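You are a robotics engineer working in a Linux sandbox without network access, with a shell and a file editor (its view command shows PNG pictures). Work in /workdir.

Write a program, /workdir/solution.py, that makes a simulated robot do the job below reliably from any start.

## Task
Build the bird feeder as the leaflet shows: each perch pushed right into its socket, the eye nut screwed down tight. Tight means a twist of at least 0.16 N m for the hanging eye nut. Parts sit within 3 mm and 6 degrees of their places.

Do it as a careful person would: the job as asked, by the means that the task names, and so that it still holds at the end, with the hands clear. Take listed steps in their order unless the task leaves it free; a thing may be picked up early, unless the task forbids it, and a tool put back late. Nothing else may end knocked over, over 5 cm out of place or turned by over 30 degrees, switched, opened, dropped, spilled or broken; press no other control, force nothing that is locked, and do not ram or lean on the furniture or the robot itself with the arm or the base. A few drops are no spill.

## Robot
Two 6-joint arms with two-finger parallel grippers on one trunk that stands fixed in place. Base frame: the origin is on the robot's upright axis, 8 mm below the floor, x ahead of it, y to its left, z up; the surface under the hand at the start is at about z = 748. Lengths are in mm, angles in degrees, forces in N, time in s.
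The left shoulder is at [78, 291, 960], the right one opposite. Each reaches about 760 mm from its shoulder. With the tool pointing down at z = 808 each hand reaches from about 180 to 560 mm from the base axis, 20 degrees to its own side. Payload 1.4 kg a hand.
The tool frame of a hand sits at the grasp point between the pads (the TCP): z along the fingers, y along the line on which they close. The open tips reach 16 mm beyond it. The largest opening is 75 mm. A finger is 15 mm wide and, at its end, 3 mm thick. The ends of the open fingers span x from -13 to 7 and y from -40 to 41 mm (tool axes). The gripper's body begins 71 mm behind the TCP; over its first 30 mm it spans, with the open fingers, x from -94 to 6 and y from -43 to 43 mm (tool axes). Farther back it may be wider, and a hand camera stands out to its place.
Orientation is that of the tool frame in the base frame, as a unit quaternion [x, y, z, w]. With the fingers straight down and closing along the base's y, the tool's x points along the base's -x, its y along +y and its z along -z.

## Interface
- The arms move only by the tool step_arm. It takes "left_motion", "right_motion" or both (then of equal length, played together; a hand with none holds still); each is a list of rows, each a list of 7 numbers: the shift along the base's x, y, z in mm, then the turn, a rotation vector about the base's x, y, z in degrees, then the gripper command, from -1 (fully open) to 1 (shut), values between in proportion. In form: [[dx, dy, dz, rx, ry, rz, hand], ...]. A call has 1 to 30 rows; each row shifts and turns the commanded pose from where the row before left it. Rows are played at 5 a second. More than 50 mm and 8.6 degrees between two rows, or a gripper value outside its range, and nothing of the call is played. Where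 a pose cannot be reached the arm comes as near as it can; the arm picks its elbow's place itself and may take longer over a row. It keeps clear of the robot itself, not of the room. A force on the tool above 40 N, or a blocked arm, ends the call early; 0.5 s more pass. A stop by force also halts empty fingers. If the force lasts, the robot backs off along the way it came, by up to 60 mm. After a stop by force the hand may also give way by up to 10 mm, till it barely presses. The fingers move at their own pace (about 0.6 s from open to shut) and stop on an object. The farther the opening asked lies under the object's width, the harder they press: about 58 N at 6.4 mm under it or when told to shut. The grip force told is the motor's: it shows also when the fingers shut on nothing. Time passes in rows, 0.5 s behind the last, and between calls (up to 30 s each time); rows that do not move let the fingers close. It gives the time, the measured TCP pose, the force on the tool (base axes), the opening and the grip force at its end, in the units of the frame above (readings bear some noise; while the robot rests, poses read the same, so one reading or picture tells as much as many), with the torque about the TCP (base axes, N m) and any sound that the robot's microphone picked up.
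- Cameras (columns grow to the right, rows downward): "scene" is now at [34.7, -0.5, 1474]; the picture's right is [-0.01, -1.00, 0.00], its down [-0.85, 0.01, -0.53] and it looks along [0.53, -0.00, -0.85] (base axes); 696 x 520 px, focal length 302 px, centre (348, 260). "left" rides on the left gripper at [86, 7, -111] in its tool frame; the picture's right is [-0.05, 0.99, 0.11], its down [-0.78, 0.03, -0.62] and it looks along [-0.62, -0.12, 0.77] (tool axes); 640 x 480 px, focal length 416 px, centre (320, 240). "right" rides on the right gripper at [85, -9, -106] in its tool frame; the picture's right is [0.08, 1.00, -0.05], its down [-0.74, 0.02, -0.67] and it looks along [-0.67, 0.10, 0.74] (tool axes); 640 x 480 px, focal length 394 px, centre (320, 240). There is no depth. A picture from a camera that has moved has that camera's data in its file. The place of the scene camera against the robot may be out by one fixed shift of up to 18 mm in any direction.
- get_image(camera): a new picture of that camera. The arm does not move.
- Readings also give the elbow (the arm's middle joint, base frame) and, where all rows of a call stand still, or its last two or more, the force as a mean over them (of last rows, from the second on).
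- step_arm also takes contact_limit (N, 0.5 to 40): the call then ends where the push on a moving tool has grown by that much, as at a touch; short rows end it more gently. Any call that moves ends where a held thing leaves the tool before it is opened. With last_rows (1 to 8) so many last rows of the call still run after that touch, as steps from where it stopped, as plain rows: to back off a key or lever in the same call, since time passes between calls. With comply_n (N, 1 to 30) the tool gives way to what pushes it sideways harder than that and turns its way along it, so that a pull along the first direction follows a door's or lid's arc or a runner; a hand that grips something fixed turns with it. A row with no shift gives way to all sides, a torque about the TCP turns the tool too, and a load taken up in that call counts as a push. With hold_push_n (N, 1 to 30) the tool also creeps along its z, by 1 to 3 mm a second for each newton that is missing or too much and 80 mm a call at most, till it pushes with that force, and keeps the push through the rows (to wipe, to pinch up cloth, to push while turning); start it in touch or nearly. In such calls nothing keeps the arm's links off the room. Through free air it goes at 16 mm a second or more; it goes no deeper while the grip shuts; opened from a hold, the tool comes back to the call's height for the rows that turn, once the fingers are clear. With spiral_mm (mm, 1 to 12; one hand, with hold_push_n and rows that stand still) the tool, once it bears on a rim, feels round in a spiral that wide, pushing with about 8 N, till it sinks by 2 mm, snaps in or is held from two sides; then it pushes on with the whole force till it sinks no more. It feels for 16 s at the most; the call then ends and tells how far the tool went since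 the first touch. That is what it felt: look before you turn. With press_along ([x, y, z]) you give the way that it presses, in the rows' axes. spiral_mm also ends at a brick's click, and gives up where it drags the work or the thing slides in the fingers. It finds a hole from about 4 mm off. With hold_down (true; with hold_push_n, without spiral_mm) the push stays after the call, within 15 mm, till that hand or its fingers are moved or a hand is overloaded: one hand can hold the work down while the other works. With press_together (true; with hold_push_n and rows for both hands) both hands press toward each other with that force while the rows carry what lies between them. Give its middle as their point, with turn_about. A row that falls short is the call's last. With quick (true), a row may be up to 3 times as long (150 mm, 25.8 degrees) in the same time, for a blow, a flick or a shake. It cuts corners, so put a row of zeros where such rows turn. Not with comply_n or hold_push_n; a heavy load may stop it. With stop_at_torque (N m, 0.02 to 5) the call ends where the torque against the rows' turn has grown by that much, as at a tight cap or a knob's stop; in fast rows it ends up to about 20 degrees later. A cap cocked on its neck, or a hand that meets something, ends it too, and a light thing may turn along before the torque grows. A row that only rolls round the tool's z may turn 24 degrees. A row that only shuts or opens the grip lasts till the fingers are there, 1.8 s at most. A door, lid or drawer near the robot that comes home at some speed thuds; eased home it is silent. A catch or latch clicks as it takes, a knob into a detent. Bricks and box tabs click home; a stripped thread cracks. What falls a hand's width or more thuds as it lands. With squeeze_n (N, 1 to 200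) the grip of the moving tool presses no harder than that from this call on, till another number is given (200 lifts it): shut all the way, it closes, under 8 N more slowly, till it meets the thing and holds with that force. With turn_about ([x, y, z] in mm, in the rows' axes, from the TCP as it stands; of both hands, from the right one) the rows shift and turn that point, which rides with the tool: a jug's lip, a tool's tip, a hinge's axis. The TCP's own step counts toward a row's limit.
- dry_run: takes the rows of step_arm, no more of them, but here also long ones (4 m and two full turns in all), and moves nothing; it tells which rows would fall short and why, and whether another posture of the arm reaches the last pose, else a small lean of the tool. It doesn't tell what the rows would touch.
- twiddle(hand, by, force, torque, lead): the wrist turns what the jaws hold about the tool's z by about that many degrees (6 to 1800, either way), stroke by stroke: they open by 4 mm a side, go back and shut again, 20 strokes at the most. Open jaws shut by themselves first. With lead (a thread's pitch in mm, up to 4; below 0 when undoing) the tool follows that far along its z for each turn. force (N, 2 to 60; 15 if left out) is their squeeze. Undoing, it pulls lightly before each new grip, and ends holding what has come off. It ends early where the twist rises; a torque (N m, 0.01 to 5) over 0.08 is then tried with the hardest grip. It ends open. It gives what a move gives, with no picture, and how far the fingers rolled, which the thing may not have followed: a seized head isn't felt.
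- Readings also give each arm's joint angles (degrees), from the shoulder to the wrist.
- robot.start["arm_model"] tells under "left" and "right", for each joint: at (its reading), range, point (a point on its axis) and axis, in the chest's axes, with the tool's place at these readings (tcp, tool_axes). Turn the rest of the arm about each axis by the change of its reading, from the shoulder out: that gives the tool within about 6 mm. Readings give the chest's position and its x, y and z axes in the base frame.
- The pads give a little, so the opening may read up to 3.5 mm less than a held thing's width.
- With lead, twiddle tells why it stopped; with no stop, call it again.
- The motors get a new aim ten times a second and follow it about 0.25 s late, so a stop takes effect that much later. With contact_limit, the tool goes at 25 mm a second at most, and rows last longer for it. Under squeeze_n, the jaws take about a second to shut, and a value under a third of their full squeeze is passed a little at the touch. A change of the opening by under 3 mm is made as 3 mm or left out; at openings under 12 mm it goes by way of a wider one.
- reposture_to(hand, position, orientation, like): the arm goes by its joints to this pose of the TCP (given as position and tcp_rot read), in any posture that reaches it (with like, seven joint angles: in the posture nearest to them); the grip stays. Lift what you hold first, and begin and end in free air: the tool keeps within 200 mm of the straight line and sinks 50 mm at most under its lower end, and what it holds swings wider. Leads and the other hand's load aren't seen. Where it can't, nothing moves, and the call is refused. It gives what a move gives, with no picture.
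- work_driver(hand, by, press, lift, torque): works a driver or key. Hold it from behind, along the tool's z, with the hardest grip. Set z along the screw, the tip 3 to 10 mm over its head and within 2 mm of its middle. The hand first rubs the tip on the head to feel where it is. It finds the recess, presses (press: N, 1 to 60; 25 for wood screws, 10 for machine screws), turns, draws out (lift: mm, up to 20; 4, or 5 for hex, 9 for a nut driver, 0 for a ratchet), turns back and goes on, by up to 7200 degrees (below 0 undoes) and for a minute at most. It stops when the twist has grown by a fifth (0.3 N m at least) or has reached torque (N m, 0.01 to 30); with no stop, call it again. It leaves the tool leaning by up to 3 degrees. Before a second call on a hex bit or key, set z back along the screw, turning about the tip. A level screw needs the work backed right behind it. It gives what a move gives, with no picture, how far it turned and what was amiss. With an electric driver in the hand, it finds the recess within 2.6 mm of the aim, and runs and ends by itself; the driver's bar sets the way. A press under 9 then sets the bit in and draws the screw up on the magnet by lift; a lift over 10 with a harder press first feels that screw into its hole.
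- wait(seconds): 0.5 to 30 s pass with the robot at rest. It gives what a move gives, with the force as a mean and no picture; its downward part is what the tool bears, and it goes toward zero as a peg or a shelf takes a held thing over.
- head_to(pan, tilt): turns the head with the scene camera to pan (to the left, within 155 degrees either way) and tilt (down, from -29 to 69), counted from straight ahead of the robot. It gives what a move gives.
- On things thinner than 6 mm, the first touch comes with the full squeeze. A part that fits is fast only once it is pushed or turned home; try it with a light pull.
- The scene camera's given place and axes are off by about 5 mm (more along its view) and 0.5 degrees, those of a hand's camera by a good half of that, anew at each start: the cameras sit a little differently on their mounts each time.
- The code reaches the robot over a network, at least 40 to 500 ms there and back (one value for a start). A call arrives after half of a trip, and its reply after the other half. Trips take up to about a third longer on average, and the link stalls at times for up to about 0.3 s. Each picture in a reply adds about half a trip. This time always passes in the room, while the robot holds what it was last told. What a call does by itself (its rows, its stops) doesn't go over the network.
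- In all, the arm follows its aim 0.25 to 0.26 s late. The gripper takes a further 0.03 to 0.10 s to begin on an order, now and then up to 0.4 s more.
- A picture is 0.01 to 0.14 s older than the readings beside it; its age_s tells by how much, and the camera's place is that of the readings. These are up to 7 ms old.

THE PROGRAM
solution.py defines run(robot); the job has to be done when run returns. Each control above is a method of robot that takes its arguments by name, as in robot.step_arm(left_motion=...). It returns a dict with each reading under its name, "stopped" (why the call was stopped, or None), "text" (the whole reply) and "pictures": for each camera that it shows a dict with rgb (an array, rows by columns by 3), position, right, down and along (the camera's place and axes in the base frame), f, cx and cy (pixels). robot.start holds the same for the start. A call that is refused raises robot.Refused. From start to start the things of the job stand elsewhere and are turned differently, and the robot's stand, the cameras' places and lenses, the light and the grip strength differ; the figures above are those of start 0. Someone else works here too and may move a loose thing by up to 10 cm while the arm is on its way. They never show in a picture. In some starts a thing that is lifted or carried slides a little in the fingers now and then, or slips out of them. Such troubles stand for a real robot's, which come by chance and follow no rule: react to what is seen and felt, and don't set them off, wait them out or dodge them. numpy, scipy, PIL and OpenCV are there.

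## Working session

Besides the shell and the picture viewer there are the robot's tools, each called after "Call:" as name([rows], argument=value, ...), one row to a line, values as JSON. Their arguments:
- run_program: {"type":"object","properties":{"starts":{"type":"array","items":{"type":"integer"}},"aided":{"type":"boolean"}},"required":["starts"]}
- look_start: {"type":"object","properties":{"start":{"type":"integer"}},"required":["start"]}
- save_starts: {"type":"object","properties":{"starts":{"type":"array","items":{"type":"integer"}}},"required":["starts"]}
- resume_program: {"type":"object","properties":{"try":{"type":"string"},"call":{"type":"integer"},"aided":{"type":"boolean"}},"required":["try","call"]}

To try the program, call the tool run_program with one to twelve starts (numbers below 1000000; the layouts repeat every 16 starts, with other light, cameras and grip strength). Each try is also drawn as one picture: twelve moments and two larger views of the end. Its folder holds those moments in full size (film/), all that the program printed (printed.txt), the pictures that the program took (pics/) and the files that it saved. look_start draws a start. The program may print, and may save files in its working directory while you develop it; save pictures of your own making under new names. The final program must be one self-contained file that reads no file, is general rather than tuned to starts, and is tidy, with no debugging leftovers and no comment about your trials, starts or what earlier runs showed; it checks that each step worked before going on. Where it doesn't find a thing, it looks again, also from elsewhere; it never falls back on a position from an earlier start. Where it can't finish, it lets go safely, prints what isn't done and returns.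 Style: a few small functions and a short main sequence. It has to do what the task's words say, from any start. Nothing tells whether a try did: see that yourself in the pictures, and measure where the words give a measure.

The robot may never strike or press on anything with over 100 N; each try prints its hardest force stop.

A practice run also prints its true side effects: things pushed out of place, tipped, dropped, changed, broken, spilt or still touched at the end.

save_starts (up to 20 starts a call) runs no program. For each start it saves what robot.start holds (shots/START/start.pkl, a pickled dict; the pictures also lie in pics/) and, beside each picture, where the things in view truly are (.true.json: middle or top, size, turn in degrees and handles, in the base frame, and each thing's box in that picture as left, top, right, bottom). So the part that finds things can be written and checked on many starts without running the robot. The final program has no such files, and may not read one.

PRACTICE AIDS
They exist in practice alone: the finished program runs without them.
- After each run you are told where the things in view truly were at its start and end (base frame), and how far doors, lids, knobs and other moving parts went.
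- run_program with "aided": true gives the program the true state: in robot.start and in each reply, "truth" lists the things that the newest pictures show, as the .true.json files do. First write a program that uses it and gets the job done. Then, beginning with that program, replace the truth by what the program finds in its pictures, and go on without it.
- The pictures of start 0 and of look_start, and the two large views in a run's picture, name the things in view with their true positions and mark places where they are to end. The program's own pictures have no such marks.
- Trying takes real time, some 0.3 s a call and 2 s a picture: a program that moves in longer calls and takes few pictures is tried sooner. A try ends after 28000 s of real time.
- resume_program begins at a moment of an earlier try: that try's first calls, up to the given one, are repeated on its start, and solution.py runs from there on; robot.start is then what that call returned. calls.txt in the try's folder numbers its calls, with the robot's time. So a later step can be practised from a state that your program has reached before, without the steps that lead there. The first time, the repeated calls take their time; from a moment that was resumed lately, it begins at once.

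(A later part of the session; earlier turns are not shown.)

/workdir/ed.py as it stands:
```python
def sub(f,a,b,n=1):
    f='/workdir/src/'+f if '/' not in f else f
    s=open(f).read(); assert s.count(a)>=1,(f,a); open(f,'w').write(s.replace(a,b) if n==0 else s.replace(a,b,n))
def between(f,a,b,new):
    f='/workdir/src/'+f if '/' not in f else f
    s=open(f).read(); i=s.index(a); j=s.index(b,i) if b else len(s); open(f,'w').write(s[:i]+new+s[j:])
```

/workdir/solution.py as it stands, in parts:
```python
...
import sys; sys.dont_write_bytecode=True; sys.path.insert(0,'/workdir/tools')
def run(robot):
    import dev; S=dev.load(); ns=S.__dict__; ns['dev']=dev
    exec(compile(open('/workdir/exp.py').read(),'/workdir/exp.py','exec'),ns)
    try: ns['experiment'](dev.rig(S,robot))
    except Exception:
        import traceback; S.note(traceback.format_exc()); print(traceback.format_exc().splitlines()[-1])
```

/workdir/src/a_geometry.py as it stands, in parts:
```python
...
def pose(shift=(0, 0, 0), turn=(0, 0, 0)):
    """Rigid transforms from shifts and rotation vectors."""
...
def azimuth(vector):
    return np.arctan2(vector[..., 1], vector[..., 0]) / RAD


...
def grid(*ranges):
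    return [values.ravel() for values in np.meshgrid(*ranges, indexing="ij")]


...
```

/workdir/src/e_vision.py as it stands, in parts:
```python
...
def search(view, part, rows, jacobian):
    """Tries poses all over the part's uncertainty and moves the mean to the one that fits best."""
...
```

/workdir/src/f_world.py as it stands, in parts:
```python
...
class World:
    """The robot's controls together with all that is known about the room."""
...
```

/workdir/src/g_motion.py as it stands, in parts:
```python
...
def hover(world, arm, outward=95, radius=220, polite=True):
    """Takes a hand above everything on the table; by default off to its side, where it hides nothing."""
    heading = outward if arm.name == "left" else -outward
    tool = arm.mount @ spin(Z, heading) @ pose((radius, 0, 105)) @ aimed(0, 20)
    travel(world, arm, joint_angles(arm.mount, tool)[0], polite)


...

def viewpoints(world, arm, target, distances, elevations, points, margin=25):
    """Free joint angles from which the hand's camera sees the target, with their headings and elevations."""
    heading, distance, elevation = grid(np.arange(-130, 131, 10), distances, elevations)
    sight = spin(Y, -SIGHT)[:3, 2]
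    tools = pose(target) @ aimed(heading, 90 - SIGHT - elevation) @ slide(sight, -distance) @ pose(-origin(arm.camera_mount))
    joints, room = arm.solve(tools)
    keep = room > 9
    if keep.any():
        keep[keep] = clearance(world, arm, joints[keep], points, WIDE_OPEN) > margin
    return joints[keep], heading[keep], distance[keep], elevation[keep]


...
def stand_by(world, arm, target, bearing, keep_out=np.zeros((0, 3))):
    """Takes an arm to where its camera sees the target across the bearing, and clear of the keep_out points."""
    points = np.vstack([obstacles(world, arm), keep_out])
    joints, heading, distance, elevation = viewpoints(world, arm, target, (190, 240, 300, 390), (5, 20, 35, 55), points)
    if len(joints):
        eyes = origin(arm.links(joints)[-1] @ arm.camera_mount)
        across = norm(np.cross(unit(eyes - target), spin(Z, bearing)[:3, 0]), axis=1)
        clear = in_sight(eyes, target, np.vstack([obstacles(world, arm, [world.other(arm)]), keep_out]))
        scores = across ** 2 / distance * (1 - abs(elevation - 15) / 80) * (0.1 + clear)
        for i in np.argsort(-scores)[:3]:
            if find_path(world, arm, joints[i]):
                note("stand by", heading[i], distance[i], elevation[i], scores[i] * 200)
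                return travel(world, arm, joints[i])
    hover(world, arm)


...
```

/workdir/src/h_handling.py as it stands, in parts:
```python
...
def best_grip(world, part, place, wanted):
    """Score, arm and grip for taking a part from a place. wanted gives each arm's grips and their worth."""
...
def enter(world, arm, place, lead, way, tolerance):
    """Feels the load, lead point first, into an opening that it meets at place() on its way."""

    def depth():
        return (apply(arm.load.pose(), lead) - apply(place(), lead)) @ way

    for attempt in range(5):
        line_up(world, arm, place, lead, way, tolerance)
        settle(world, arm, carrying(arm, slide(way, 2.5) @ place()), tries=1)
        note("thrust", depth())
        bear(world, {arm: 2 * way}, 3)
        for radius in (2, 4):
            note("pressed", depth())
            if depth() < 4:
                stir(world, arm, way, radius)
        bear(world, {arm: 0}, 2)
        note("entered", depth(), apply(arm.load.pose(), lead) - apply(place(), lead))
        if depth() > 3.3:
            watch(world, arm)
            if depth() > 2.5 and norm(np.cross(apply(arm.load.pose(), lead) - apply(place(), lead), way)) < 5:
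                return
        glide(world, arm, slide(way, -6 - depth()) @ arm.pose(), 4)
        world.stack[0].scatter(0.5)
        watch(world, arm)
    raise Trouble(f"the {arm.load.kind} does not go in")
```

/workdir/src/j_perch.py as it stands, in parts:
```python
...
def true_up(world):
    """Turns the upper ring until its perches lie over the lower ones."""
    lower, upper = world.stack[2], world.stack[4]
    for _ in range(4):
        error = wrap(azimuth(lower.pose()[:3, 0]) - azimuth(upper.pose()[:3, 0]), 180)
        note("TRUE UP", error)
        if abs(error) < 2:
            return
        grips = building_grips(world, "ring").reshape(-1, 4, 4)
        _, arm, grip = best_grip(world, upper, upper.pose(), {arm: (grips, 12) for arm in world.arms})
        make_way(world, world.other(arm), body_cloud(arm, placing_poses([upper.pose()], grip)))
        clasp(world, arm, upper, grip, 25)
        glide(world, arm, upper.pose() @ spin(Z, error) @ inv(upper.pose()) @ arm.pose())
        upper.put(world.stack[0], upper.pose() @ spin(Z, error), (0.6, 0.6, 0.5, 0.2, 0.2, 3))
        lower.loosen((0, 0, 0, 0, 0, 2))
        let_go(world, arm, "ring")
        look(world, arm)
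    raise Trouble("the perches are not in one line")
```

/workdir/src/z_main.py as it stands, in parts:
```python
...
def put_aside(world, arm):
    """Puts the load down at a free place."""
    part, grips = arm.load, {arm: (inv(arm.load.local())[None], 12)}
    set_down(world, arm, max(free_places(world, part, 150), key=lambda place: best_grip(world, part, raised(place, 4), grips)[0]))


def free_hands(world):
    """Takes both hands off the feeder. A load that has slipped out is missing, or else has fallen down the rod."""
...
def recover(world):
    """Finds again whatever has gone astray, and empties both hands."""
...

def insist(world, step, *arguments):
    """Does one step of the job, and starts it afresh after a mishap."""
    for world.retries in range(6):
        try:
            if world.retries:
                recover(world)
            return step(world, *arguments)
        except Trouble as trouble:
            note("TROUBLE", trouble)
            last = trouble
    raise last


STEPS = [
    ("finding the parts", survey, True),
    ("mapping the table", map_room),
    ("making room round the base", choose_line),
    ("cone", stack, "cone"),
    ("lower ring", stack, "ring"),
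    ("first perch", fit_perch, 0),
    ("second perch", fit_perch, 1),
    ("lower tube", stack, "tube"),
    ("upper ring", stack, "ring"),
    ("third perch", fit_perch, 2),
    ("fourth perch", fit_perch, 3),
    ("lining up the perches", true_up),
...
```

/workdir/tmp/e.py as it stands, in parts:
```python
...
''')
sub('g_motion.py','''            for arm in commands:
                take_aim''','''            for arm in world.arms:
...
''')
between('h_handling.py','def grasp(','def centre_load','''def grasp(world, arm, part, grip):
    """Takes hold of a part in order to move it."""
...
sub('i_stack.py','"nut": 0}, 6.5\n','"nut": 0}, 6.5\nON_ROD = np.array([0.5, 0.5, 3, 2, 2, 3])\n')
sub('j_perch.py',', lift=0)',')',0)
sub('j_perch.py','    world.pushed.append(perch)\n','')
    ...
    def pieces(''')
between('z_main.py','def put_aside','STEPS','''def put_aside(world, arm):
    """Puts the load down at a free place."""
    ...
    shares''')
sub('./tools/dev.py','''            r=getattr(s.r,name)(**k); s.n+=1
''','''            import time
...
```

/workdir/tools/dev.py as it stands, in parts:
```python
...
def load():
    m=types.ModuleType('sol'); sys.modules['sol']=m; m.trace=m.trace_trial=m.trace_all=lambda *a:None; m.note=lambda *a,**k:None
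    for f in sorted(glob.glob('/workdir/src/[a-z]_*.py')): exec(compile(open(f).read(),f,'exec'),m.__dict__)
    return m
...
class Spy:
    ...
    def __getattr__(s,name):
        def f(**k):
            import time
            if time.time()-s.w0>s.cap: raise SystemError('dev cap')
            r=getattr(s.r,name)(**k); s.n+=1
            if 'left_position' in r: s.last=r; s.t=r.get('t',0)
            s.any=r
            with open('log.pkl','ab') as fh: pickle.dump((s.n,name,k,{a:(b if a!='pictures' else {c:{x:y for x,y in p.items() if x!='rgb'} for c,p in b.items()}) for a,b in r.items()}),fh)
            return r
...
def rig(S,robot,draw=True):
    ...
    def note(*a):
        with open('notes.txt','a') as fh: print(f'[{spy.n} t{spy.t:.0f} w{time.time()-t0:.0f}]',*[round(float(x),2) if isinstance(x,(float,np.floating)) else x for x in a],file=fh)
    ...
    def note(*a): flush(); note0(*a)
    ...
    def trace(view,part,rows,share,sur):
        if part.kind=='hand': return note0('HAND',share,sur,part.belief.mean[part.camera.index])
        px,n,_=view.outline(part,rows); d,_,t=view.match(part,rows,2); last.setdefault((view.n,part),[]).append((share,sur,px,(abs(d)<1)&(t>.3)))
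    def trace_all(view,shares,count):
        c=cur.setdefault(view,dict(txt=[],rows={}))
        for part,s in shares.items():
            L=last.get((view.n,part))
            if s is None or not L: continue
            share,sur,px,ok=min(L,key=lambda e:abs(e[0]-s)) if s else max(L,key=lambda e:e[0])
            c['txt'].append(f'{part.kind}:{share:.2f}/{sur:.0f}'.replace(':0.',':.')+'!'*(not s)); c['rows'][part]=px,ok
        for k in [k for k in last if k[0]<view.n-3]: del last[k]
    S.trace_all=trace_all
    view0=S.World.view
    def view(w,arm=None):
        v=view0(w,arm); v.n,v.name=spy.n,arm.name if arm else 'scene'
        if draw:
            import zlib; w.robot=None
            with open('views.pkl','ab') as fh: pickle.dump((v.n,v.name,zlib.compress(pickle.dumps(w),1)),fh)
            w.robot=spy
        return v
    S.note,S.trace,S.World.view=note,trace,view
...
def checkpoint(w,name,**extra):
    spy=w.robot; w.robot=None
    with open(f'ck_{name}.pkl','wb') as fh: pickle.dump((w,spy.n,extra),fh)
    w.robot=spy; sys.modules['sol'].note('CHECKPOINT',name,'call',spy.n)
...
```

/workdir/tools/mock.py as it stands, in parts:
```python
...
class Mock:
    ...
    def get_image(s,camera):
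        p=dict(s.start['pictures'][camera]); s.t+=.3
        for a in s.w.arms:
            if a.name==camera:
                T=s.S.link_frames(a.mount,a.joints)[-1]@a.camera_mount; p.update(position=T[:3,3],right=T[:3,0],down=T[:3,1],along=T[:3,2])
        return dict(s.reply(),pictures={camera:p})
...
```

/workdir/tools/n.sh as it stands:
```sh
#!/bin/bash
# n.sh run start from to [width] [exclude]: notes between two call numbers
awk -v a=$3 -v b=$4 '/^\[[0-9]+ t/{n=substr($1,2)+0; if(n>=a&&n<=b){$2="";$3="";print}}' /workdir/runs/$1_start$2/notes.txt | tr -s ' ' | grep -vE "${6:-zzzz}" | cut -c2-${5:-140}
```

```bash
cd /workdir && tools/n.sh 038 23 66 330 170 'settle|look|seek|watch'
```

```text
92 found ring 2.04 [642.38 84.32 769.56]
94 STEP ring
94 RELAY ring 18.65 left [600. 80. 742.05] 27.29 45
101 grip ring 55.2 [-0.01 0.13 0.5 0.2 -0.13 -0.15]
109 FETCH ring 6.3 right 38.48 61.0
118 grip ring 55.4 [ 0.59 0.67 1.28 0.17 -0.23 -0.09]
120 stand by -30 300 20 0.6
132 line up [ 0.23 0.27 -4.9 ]
133 thrust -0.11
134 pressed 0.04
135 pressed 0.13
137 entered 5.01 [-0.53 -0.74 -5.01]
141 seat [-0.1 0.9 -0.05 0.08 -0.03 0.05]
146 PLACED ring [-0.11 -0.16 0.12] 0.23 -0.15
146 STEP tube
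146 FETCH tube 8.84 right 20.0 58.0
153 grip tube 54.1 [-0.53 0.06 0.28 0.04 0.05 0.07]
155 stand by -60 240 5 0.77
166 line up [-0.33 0.07 -4.87]
167 thrust 2.55
168 pressed 4.85
168 pressed 4.85
169 entered 4.26 [-1.45 -0.11 -4.26]
173 seat [ 0.28 0.31 -0.61 0.08 -0.27 -0.22]
178 PLACED tube [0.23 0.05 0.08] 0.27 -49.61
178 STEP ring
178 FETCH ring 14.75 right 26.91 58.0
187 grip ring 54.2 [-0.96 -0.36 -1.39 -0.08 -0.09 0.07]
189 stand by -100 300 5 0.63
200 line up [ 0.7 0.28 -4.1 ]
201 thrust 2.33
202 pressed 4.78
202 pressed 4.78
203 entered 4.48 [-2.63 -0.49 -4.48]
207 seat [ 0.21 0.7 -1.54 0.1 -0.08 0.15]
212 PLACED ring [ 0.69 -0.42 -1.15] 0.38 -0.2
212 DONE
```

```bash
cd /workdir && export OMP_NUM_THREADS=1 PYTHONPATH=$PYTHONPATH:/workdir && cat src/e_vision.py; python -c "import pyflakes" ; python -c "import pycodestyle"; python --version
```

```text
# ---------------------------------------------------------------- fitting parts to pictures

GAMMA = 1.6
EDGE_COLOURS = np.array([(0.2, 0.3, 0.1), (-1.5, 1.5, 0), (0, 1, -1)], np.float32)


def sample(image, pixels):
    pixels = pixels.astype(np.float32)
    return cv2.remap(image, pixels[..., 0], pixels[..., 1], cv2.INTER_LINEAR, borderMode=cv2.BORDER_REPLICATE)


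class View:
    """A picture, the camera that took it, and where the robot blocks the sight."""

    def __init__(self, world, picture, camera):
        self.world, self.camera, self.rgb = world, camera, picture["rgb"]
        self.focal, self.centre = picture["f"], np.array([picture["cx"], picture["cy"]]) - 0.5
        self.light = cv2.GaussianBlur(self.rgb.astype(np.float32) ** GAMMA, (0, 0), 0.7)
        self.robot_depth = self.draw_robot()

    def project(self, local):
        return local[..., :2] / np.maximum(local[..., 2:], 1) * self.focal + self.centre

    def draw_robot(self):
        depth = np.full(self.rgb.shape[:2], np.inf, np.float32)
        eye, outlines = inv(self.camera.pose()), []
        for arm in self.world.arms:
            pieces = arm.pieces(arm.joints, arm.opening)
            for hull, frame in pieces[:5] if arm.camera is self.camera else pieces:
                corners = apply(eye @ frame, hull.corners)
                if corners[:, 2].max() > 20:
                    outlines.append((corners[:, 2].min(), self.project(corners).clip(-3000, 3000)))
        for near, pixels in sorted(outlines, key=lambda outline: -outline[0]):
            cv2.fillConvexPoly(depth, cv2.convexHull(pixels.astype(np.int32)), float(near))
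        return cv2.erode(depth, np.ones((9, 9), np.uint8))

    def edges(self, part):
        """The rows of the part's edges that should show in this picture."""
        camera, shape, hand = self.camera.pose(), part.shape(), self.camera.parent
        if part is hand:
            return finger_edges()
        eye = apply(inv(shape), origin(camera))
        step = np.clip(4 * norm(eye - CLOUDS[part.kind], axis=1).min() / self.focal, 1.2, 5)
        rows = np.vstack([solid.edges(eye, step) for solid in SHAPES[part.kind]])
        local = apply(inv(camera) @ shape, rows[:, :3])
        pixels = self.project(local)
        keep = (local[:, 2] > 40) & (pixels > 4).all(1) & (pixels < np.array(self.rgb.shape[1::-1]) - 5).all(1)
        screens = [(solid, other.shape()) for other in self.world.parts for solid in SHAPES[other.kind]
                   if other.kind != "tube" or other is part]
        if part.kind == "perch" and part.parent is hand:
            screens += hand.pieces(hand.joints, hand.opening)[:4]
        else:
            keep[keep] = self.robot_depth[tuple(pixels[keep, ::-1].astype(int).T)] > local[keep, 2]
        for body, frame in screens:
            if keep.any():
                keep[keep] = ~body.hides(apply(inv(frame) @ shape, rows[keep, :3]), apply(inv(frame), origin(camera)))
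        return np.repeat(rows, keep * (1 + 2 * (part.kind == "perch") * (abs(rows[:, 0]) > PERCH_HALF - 2)), 0)

    def outline(self, part, rows):
        """Pixels, outward normals and pixel motion (per shift, turn and growth of the part) of edge rows."""
        shape = inv(self.camera.pose()) @ part.shape()
        local, scale = apply(shape, rows[:, :3]), self.world.scale
        optics = np.concatenate([np.tile(np.eye(2), (len(rows), 1, 1)), -(local[:, :2] / local[:, 2:])[..., None]], 2)
        moves = optics * self.focal / local[:, 2, None, None] @ shape[:3, :3]
        tangents, outward = (np.einsum("nij,nj->ni", moves, rows[:, k:k + 3]) for k in (3, 6))
        normals = unit(tangents[:, ::-1] * (1, -1))
        normals *= np.where((normals * outward).sum(1, keepdims=True) < 0, -1, 1)
        motion = [moves / scale, np.cross(rows[:, None, :3], moves) * RAD, moves @ rows[:, :3, None] / scale]
        return self.project(local), normals, np.concatenate(motion, 2)

    def profiles(self, pixels, normals, reach):
        """Edge strength along each normal, at half-pixel steps from -reach to reach."""
        steps = np.arange(-reach - 0.5, reach + 0.6, 0.5)
        line = pixels[:, None] + steps[:, None] * normals[:, None]
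        sideways = normals[:, None, ::-1] * (1, -1)
        light = np.mean([sample(self.light, line + offset * sideways) for offset in (-1.5, 0, 1.5)], 0)
        level = (cv2.blur(light, (35, 1)) ** (1 / GAMMA) + 15) ** GAMMA
        return norm((light[:, 2:] - light[:, :-2]) / level[:, 1:-1] @ EDGE_COLOURS.T, axis=2) / GAMMA

    def match(self, part, rows, reach):
        """The offset to the best edge near each edge row, its strength, and the trust in it."""
        pixels, normals, _ = self.outline(part, rows)
        strength = self.profiles(pixels, normals, reach + 1) * (1.6 if part.kind == "tube" else 1)
        steps = np.arange(-reach - 0.5, reach + 0.6, 0.5)
        before, middle, after = strength[:, :-2], strength[:, 1:-1], strength[:, 2:]
        peaks = ((middle >= before) & (middle > after)) * middle
        best = np.arange(len(pixels)), (np.minimum(peaks, 0.12) * np.exp(-(steps / reach) ** 2)).argmax(1)
        bend = np.minimum(before - 2 * middle + after, -1e-9)[best]
        offsets = steps[best[1]] + np.clip(0.25 * (before - after)[best] / bend, -0.5, 0.5)
        return offsets, peaks[best], np.clip(peaks[best] / 0.04 - 0.4, 0, 1)

    def contrast(self, pixels, normals, width):
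        """How evenly the inside of each outline differs in colour from its outside."""
        free = np.isinf(self.robot_depth).astype(np.float32)[..., None]
        tones = np.log(self.rgb.astype(np.float32) + 12)
        tones = np.dstack([tones - 0.7 * tones.mean(2, keepdims=True), free]) * free
        size = int(width) * 2 + 1
        blurred = cv2.blur(tones, (size, size))
        inner, outer = (sample(blurred, pixels + side * width * normals) for side in (-1, 1))
        steps = inner[..., :3] * outer[..., 3:] - outer[..., :3] * inner[..., 3:]
        return norm((steps / (norm(steps, axis=-1, keepdims=True) + 0.2)).mean(1), axis=-1)


def relative_jacobian(view, part):
    """How shift, turn and growth of a part against a camera depend on the belief."""
    motion = inv(adjoint(part.pose())) @ (part.jacobian() - view.camera.jacobian())
    return np.vstack([motion, np.eye(motion.shape[1])[view.world.growth]])


def search(view, part, rows, jacobian):
    """Tries poses all over the part's uncertainty and moves the mean to the one that fits best."""
    belief, rng = view.world.belief, view.world.rng
    values, vectors = np.linalg.eigh(jacobian @ belief.cov @ jacobian.T)
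    root = vectors * np.sqrt(np.maximum(values, 0))
    pixels, normals, motion = view.outline(part, rows[::len(rows) // 150 + 1])
    motion = motion @ root
    across = np.einsum("ni,nij->nj", normals, motion)
    stiffness, axes = np.linalg.eigh(across.T @ across / len(across))
    spread = np.sqrt(np.maximum(stiffness, 1e-9))
    best, blur = np.zeros(7), 1.3 * spread.max()
    while blur > 0.8:
        steps = (rng.normal(size=(900, 7)) * np.minimum(1.3, blur / spread)) @ axes.T
        tries = best + np.vstack([np.zeros(7), steps])
        if blur > 9 and part.kind not in ("perch", "hand") and np.ptp(pixels, axis=0).min() > 25:
            rim = rows[::len(rows) // 150 + 1, 9] > 0
            shifted = pixels[rim] + np.einsum("nij,kj->kni", motion[rim], tries)
            scores = view.contrast(shifted, normals[rim], blur / 4)
        else:
            reach = int(3 * blur + 2)
            strength = np.minimum(view.profiles(pixels + motion @ best, normals, reach), 0.1) * 10
            strength = cv2.GaussianBlur(strength.astype(np.float32), (0, 1), max(blur / 3, 0.8))
            columns = np.rint(2 * ((tries - best) @ across.T + reach)).astype(int).clip(0, 4 * reach)
            scores = strength[np.arange(len(pixels)), columns].mean(1)
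        best = tries[(scores * (1 - 0.006 * (tries ** 2).sum(1))).argmax()]
        blur /= 2
    belief.mean = belief.mean + belief.cov @ jacobian.T @ np.linalg.pinv(root, 1e-5).T @ best


def refine(view, part, rows, jacobian, prior):
    """Pulls the part's edges onto the picture's. Gives the information gained and the share that fits.

    Blur may swell or shrink a silhouette by a part of a pixel, which is fitted along."""
    belief, swelling = view.world.belief, 0
    for reach in (3, 2, 2, 2):
        _, normals, motion = view.outline(part, rows)
        offsets, _, trust = view.match(part, rows, reach)
        misfits = offsets - swelling * rows[:, 9]
        weights = trust / (1 + (misfits / (0.3 * reach)) ** 2)
        weights *= 6 * min(1, 25 / (weights.sum() + 1e-9))
        slopes = np.c_[np.einsum("ni,nij->nj", normals, motion), rows[:, 9]]
        normal, pulls = slopes.T @ (slopes * weights[:, None]), slopes.T @ (weights * offsets)
        coupling, before = normal[:7, 7] / (normal[7, 7] + 10), belief.mean
        information, pull = normal[:7, :7] - np.outer(coupling, normal[7, :7]), pulls[:7] - coupling * pulls[7]
        belief.mean = prior + belief.gain(jacobian, information) @ (pull + information @ jacobian @ (before - prior))
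        swelling = pulls[7] / (normal[7, 7] + 10) - coupling @ jacobian @ (belief.mean - before)
    return information, np.average((abs(misfits) < 1) * trust, weights=(1 + 2 * rows[:, 9]) * (0.5 + trust))


def agreement(view, perch, rows):
    """How well the picture bears out a perch's edges; those across it count as much as all the others."""
    _, normals, motion = view.outline(perch, rows)
    offsets, strength, trust = view.match(perch, rows, 2)
    across = (normals * unit(motion[..., 0])).sum(1) ** 4 * (1 + rows[:, 9])
    return np.average((trust + 2 * strength / (strength + 0.15)) / (2 + 2 * offsets ** 4), weights=across + across.mean())


def sweep(view, part, rows, jacobian, prior):
    """Moves a perch along its length, where little but its ends tells the place, to where it fits best."""
    belief, steps = view.world.belief, np.linspace(-3.5, 3.5, 101)
    shifts = steps * np.sqrt(jacobian[0] @ belief.cov @ jacobian[0]) - jacobian[0] @ (belief.mean - prior)
    scores = [agreement(view, part, rows + shift * np.eye(10)[0]) for shift in shifts]
    belief.mean[part.index[0]] += shifts[np.argmax(scores - 0.008 * steps ** 2)]


def fit(view, part):
    """Updates the belief from one part in one picture, and gives the share of its edges that fit.

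    None: it is out of sight. 0: it is not where it was expected."""
    belief, prior = view.world.belief, view.world.belief.mean
    rows = view.edges(part)
    if rows[:, 9].sum() < 20:
        return None
    jacobian = relative_jacobian(view, part)
    search(view, part, rows, jacobian)
    if part.kind == "perch":
        refine(view, part, rows, jacobian, prior)
        sweep(view, part, rows, jacobian, prior)
    rows = view.edges(part)
    if rows[:, 9].sum() >= 20:
        information, share = refine(view, part, rows, jacobian, prior)
        step = jacobian @ (belief.mean - prior)
        surprise = step @ np.linalg.pinv(jacobian @ belief.cov @ jacobian.T, 1e-10) @ step
        trace(view, part, rows, share, surprise)
        if share > 0.5 and surprise < 40:
            belief.tighten(jacobian, information)
            return share
    belief.mean = prior
    return 0


def fit_all(view, parts):
    """The shares that fit gives for several parts. As a false first fit misleads the rest, other orders are tried too."""
    belief, trials = view.world.belief, []
    before, order = belief.state(), list(parts)
    for _ in range(3):
        belief.restore(before)
        shares = dict.fromkeys(parts) | {part: fit(view, part) for part in order}
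        order = [part for part in order if shares[part] is not None]
        trials.append((sum(shares[part] for part in order), shares, belief.state()))
        if all(shares[part] > 0.74 for part in order):
            break
        order = order[1:] + order[:1]
    _, shares, state = max(trials, key=lambda trial: trial[0])
    belief.restore(state)
    trace_all(view, shares, len(trials))
    return shares


Python 3.13.15Traceback (most recent call last):
  File "<string>", line 1, in <module>
    import pyflakes
ModuleNotFoundError: No module named 'pyflakes'
Traceback (most recent call last):
  File "<string>", line 1, in <module>
    import pycodestyle
ModuleNotFoundError: No module named 'pycodestyle'
```

```bash
cd /workdir && export OMP_NUM_THREADS=1 PYTHONPATH=$PYTHONPATH:/workdir && python - <<'E'
from ed import *
between('z_main.py','def insist','STEPS = [','''def insist(world, step, *arguments):
    """Does one step of the job, and starts it afresh after any mishap. Gives the last mishap if it never worked."""
    for world.retries in range(6):
        try:
            if world.retries:
                recover(world)
            step(world, *arguments)
            return None
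        except Exception as error:
            note("TROUBLE", error if isinstance(error, Trouble) else __import__("traceback").format_exc())
            mishap = error
    return mishap


def withdraw(world):
    """Puts down whatever is still held and parks both hands."""
    if not all(arm.grip for arm in world.arms):
        free_hands(world)
    for arm in world.arms:
        if arm.load:
            put_aside(world, arm)
        hover(world, arm)


''')
s=open('src/z_main.py').read().rstrip()+'''


def run(robot):
    world = World(robot)
    for done, (name, step, *arguments) in enumerate(STEPS):
        note("STEP", name)
        mishap = insist(world, step, *arguments)
        if mishap:
            print(f"Gave up at {name}: {mishap}. Not done:", ", ".join(rest[0] for rest in STEPS[done:]))
            break
        trace_step(world, name)
    else:
        print("The feeder is built.")
    for _ in range(3):
        with suppress(Trouble, robot.Refused):
            return withdraw(world)
'''
open('src/z_main.py','w').write(s)
sub('j_perch.py','''        if abs(error) < 2:
''','''        if abs(error) < 2 + world.retries:
''')
sub('j_perch.py','''        _, arm, grip = best_grip(world, upper, upper.pose(), {arm: (grips, 12) for arm in world.arms})
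''','''        score, arm, grip = best_grip(world, upper, upper.pose(), {arm: (grips, 12) for arm in world.arms})
        if score <= 0:
            break
''')
sub('./tools/dev.py',"m.trace=m.trace_trial=m.trace_all=","m.trace=m.trace_trial=m.trace_all=m.trace_step=")
sub('./tools/dev.py',"raise SystemError('dev cap')","raise KeyboardInterrupt('dev cap')")
sub('./tools/dev.py',"    S.trace_all=trace_all\n","    S.trace_all=trace_all; S.trace_step=lambda w,name:checkpoint(w,name.replace(' ','_'))\n")
E
sed -i 's/except Exception:/except BaseException:/' solution.py; cp solution.py tmp/loader.py
cat > exp.py <<'E'
def experiment(robot):
    run(robot)
    for name in ('left','right','scene'): robot.get_image(camera=name)
    note('DONE')
E
cp exp.py tmp/exp_full.py
cat > tools/build.py <<'E'
"""builds the single file: python tools/build.py [out]"""
import sys,ast,re,builtins; sys.path.insert(0,'/workdir/tools'); import dev,glob
parts=[open(f).read().strip('\n') for f in sorted(glob.glob('/workdir/src/[a-z]_*.py'))]
src='\n\n\n'.join(parts)+'\n'; lines=src.split('\n'); drop=set()
for n in ast.walk(ast.parse(src)):
    if isinstance(n,ast.Expr) and isinstance(n.value,ast.Call) and isinstance(n.value.func,ast.Name) and re.fullmatch('note|trace.*',n.value.func.id):
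        drop|=set(range(n.lineno-1,n.end_lineno))
out='\n'.join(l for i,l in enumerate(lines) if i not in drop); tree=ast.parse(out)
assert not re.search(r'\b(note|trace\w*)\(',out)
open(sys.argv[1] if len(sys.argv)>1 else '/workdir/tmp/final.py','w').write(out)
loads={n.id for n in ast.walk(tree) if isinstance(n,ast.Name) and isinstance(n.ctx,ast.Load)}|{n.attr for n in ast.walk(tree) if isinstance(n,ast.Attribute) and isinstance(n.ctx,ast.Load)}
for n in ast.walk(tree):
    if isinstance(n,(ast.FunctionDef,ast.ClassDef)) and n.name not in loads and n.name not in('run','__init__'): print('unused def',n.name)
    if isinstance(n,ast.Attribute) and isinstance(n.ctx,ast.Store) and n.attr not in loads: print('unused attr',n.attr)
    if isinstance(n,ast.FunctionDef):
        L={m.id for m in ast.walk(n) if isinstance(m,ast.Name) and isinstance(m.ctx,ast.Load)}
        for v in ({m.id for m in ast.walk(n) if isinstance(m,ast.Name) and isinstance(m.ctx,ast.Store)}|{a.arg for a in n.args.args})-L-{'_','self'}: print('unused',n.name,v)
for n in tree.body:
    if isinstance(n,ast.Assign):
        for m in ast.walk(n.targets[0]):
            if isinstance(m,ast.Name) and m.id not in loads: print('unused const',m.id)
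import symtable
top=symtable.symtable(out,'f','exec'); G={s.get_name() for s in top.get_symbols() if s.is_assigned() or s.is_imported() or s.is_namespace()}|set(dir(builtins))
def walk(t):
    for s in t.get_symbols():
        if s.is_global() and s.is_referenced() and s.get_name() not in G: print('undefined',t.get_name(),s.get_name())
    for c in t.get_children(): walk(c)
walk(top)
print(len(out.splitlines()),'lines; longest',max(map(len,out.splitlines())),'; over 120:',sum(len(l)>120 for l in out.splitlines()))
E
python tools/build.py; tools/mall.sh 4 15
```

```text
unused stand_by heading
unused enter attempt
2168 lines; longest 138 ; over 120: 37
4: 140 [0 0 0 0 0 0 0 0 0 0 0 0 0 0 3 2 0 0] R:nut 0 [540 t1015 w12] DONE 
15: 120 [0 0 1 0 1 0 0 0 0 2 0 0 2 0 0 0 0 0] R:nut 1 [561 t1076 w15] DONE 
```

```bash
cd /workdir && export OMP_NUM_THREADS=1 PYTHONPATH=$PYTHONPATH:/workdir && grep -n "viewpoints" src/*.py && python - <<'E'
from ed import *
sub('g_motion.py','''def viewpoints(world, arm, target, distances, elevations, points, margin=25):
    """Free joint angles from which the hand's camera sees the target, with their headings and elevations."""
    heading, distance, elevation = grid(np.arange(-130, 131, 10), distances, elevations)''','''def viewpoints(world, arm, target, points):
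    """Free joint angles from which the hand's camera sees the target, with their distances and elevations."""
    heading, distance, elevation = grid(np.arange(-130, 131, 10), (190, 240, 300, 390), (5, 20, 35, 55))''')
sub('g_motion.py','''WIDE_OPEN) > margin
    return joints[keep], heading[keep], distance''','''WIDE_OPEN) > 25
    return joints[keep], distance''')
sub('g_motion.py','joints, heading, distance, elevation = viewpoints(world, arm, target, (190, 240, 300, 390), (5, 20, 35, 55), points)','joints, distance, elevation = viewpoints(world, arm, target, points)')
sub('g_motion.py','note("stand by", heading[i], distance','note("stand by", azimuth(target - eyes[i]), distance')
sub('h_handling.py','''    for attempt in range(5):
        line_up''','''    for _ in range(5):
        line_up''')
E
python tools/build.py; tools/mall.sh 3 9; rm -rf tmp/src_v9; cp -r src tmp/src_v9; df -h /workdir | tail -1; du -sh runs
```

```text
src/g_motion.py:228:def viewpoints(world, arm, target, distances, elevations, points, margin=25):
src/g_motion.py:267:    joints, heading, distance, elevation = viewpoints(world, arm, target, (190, 240, 300, 390), (5, 20, 35, 55), points)
2168 lines; longest 138 ; over 120: 37
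3: 100 [0 0 0 0 0 0 0 4 4 4 5 5 2 0 0 0 0 0] R:nut 0 [563 t1099 w15] DONE 
9: 90 [0 0 0 0 0 0 2 2 4 5 0 0 0 0 0 0 0 0] R:ring ring tube 0 [574 t1102 w16] DONE 
/dev/vda        252G  6.1G   76G   8% /
4.4G	runs
```

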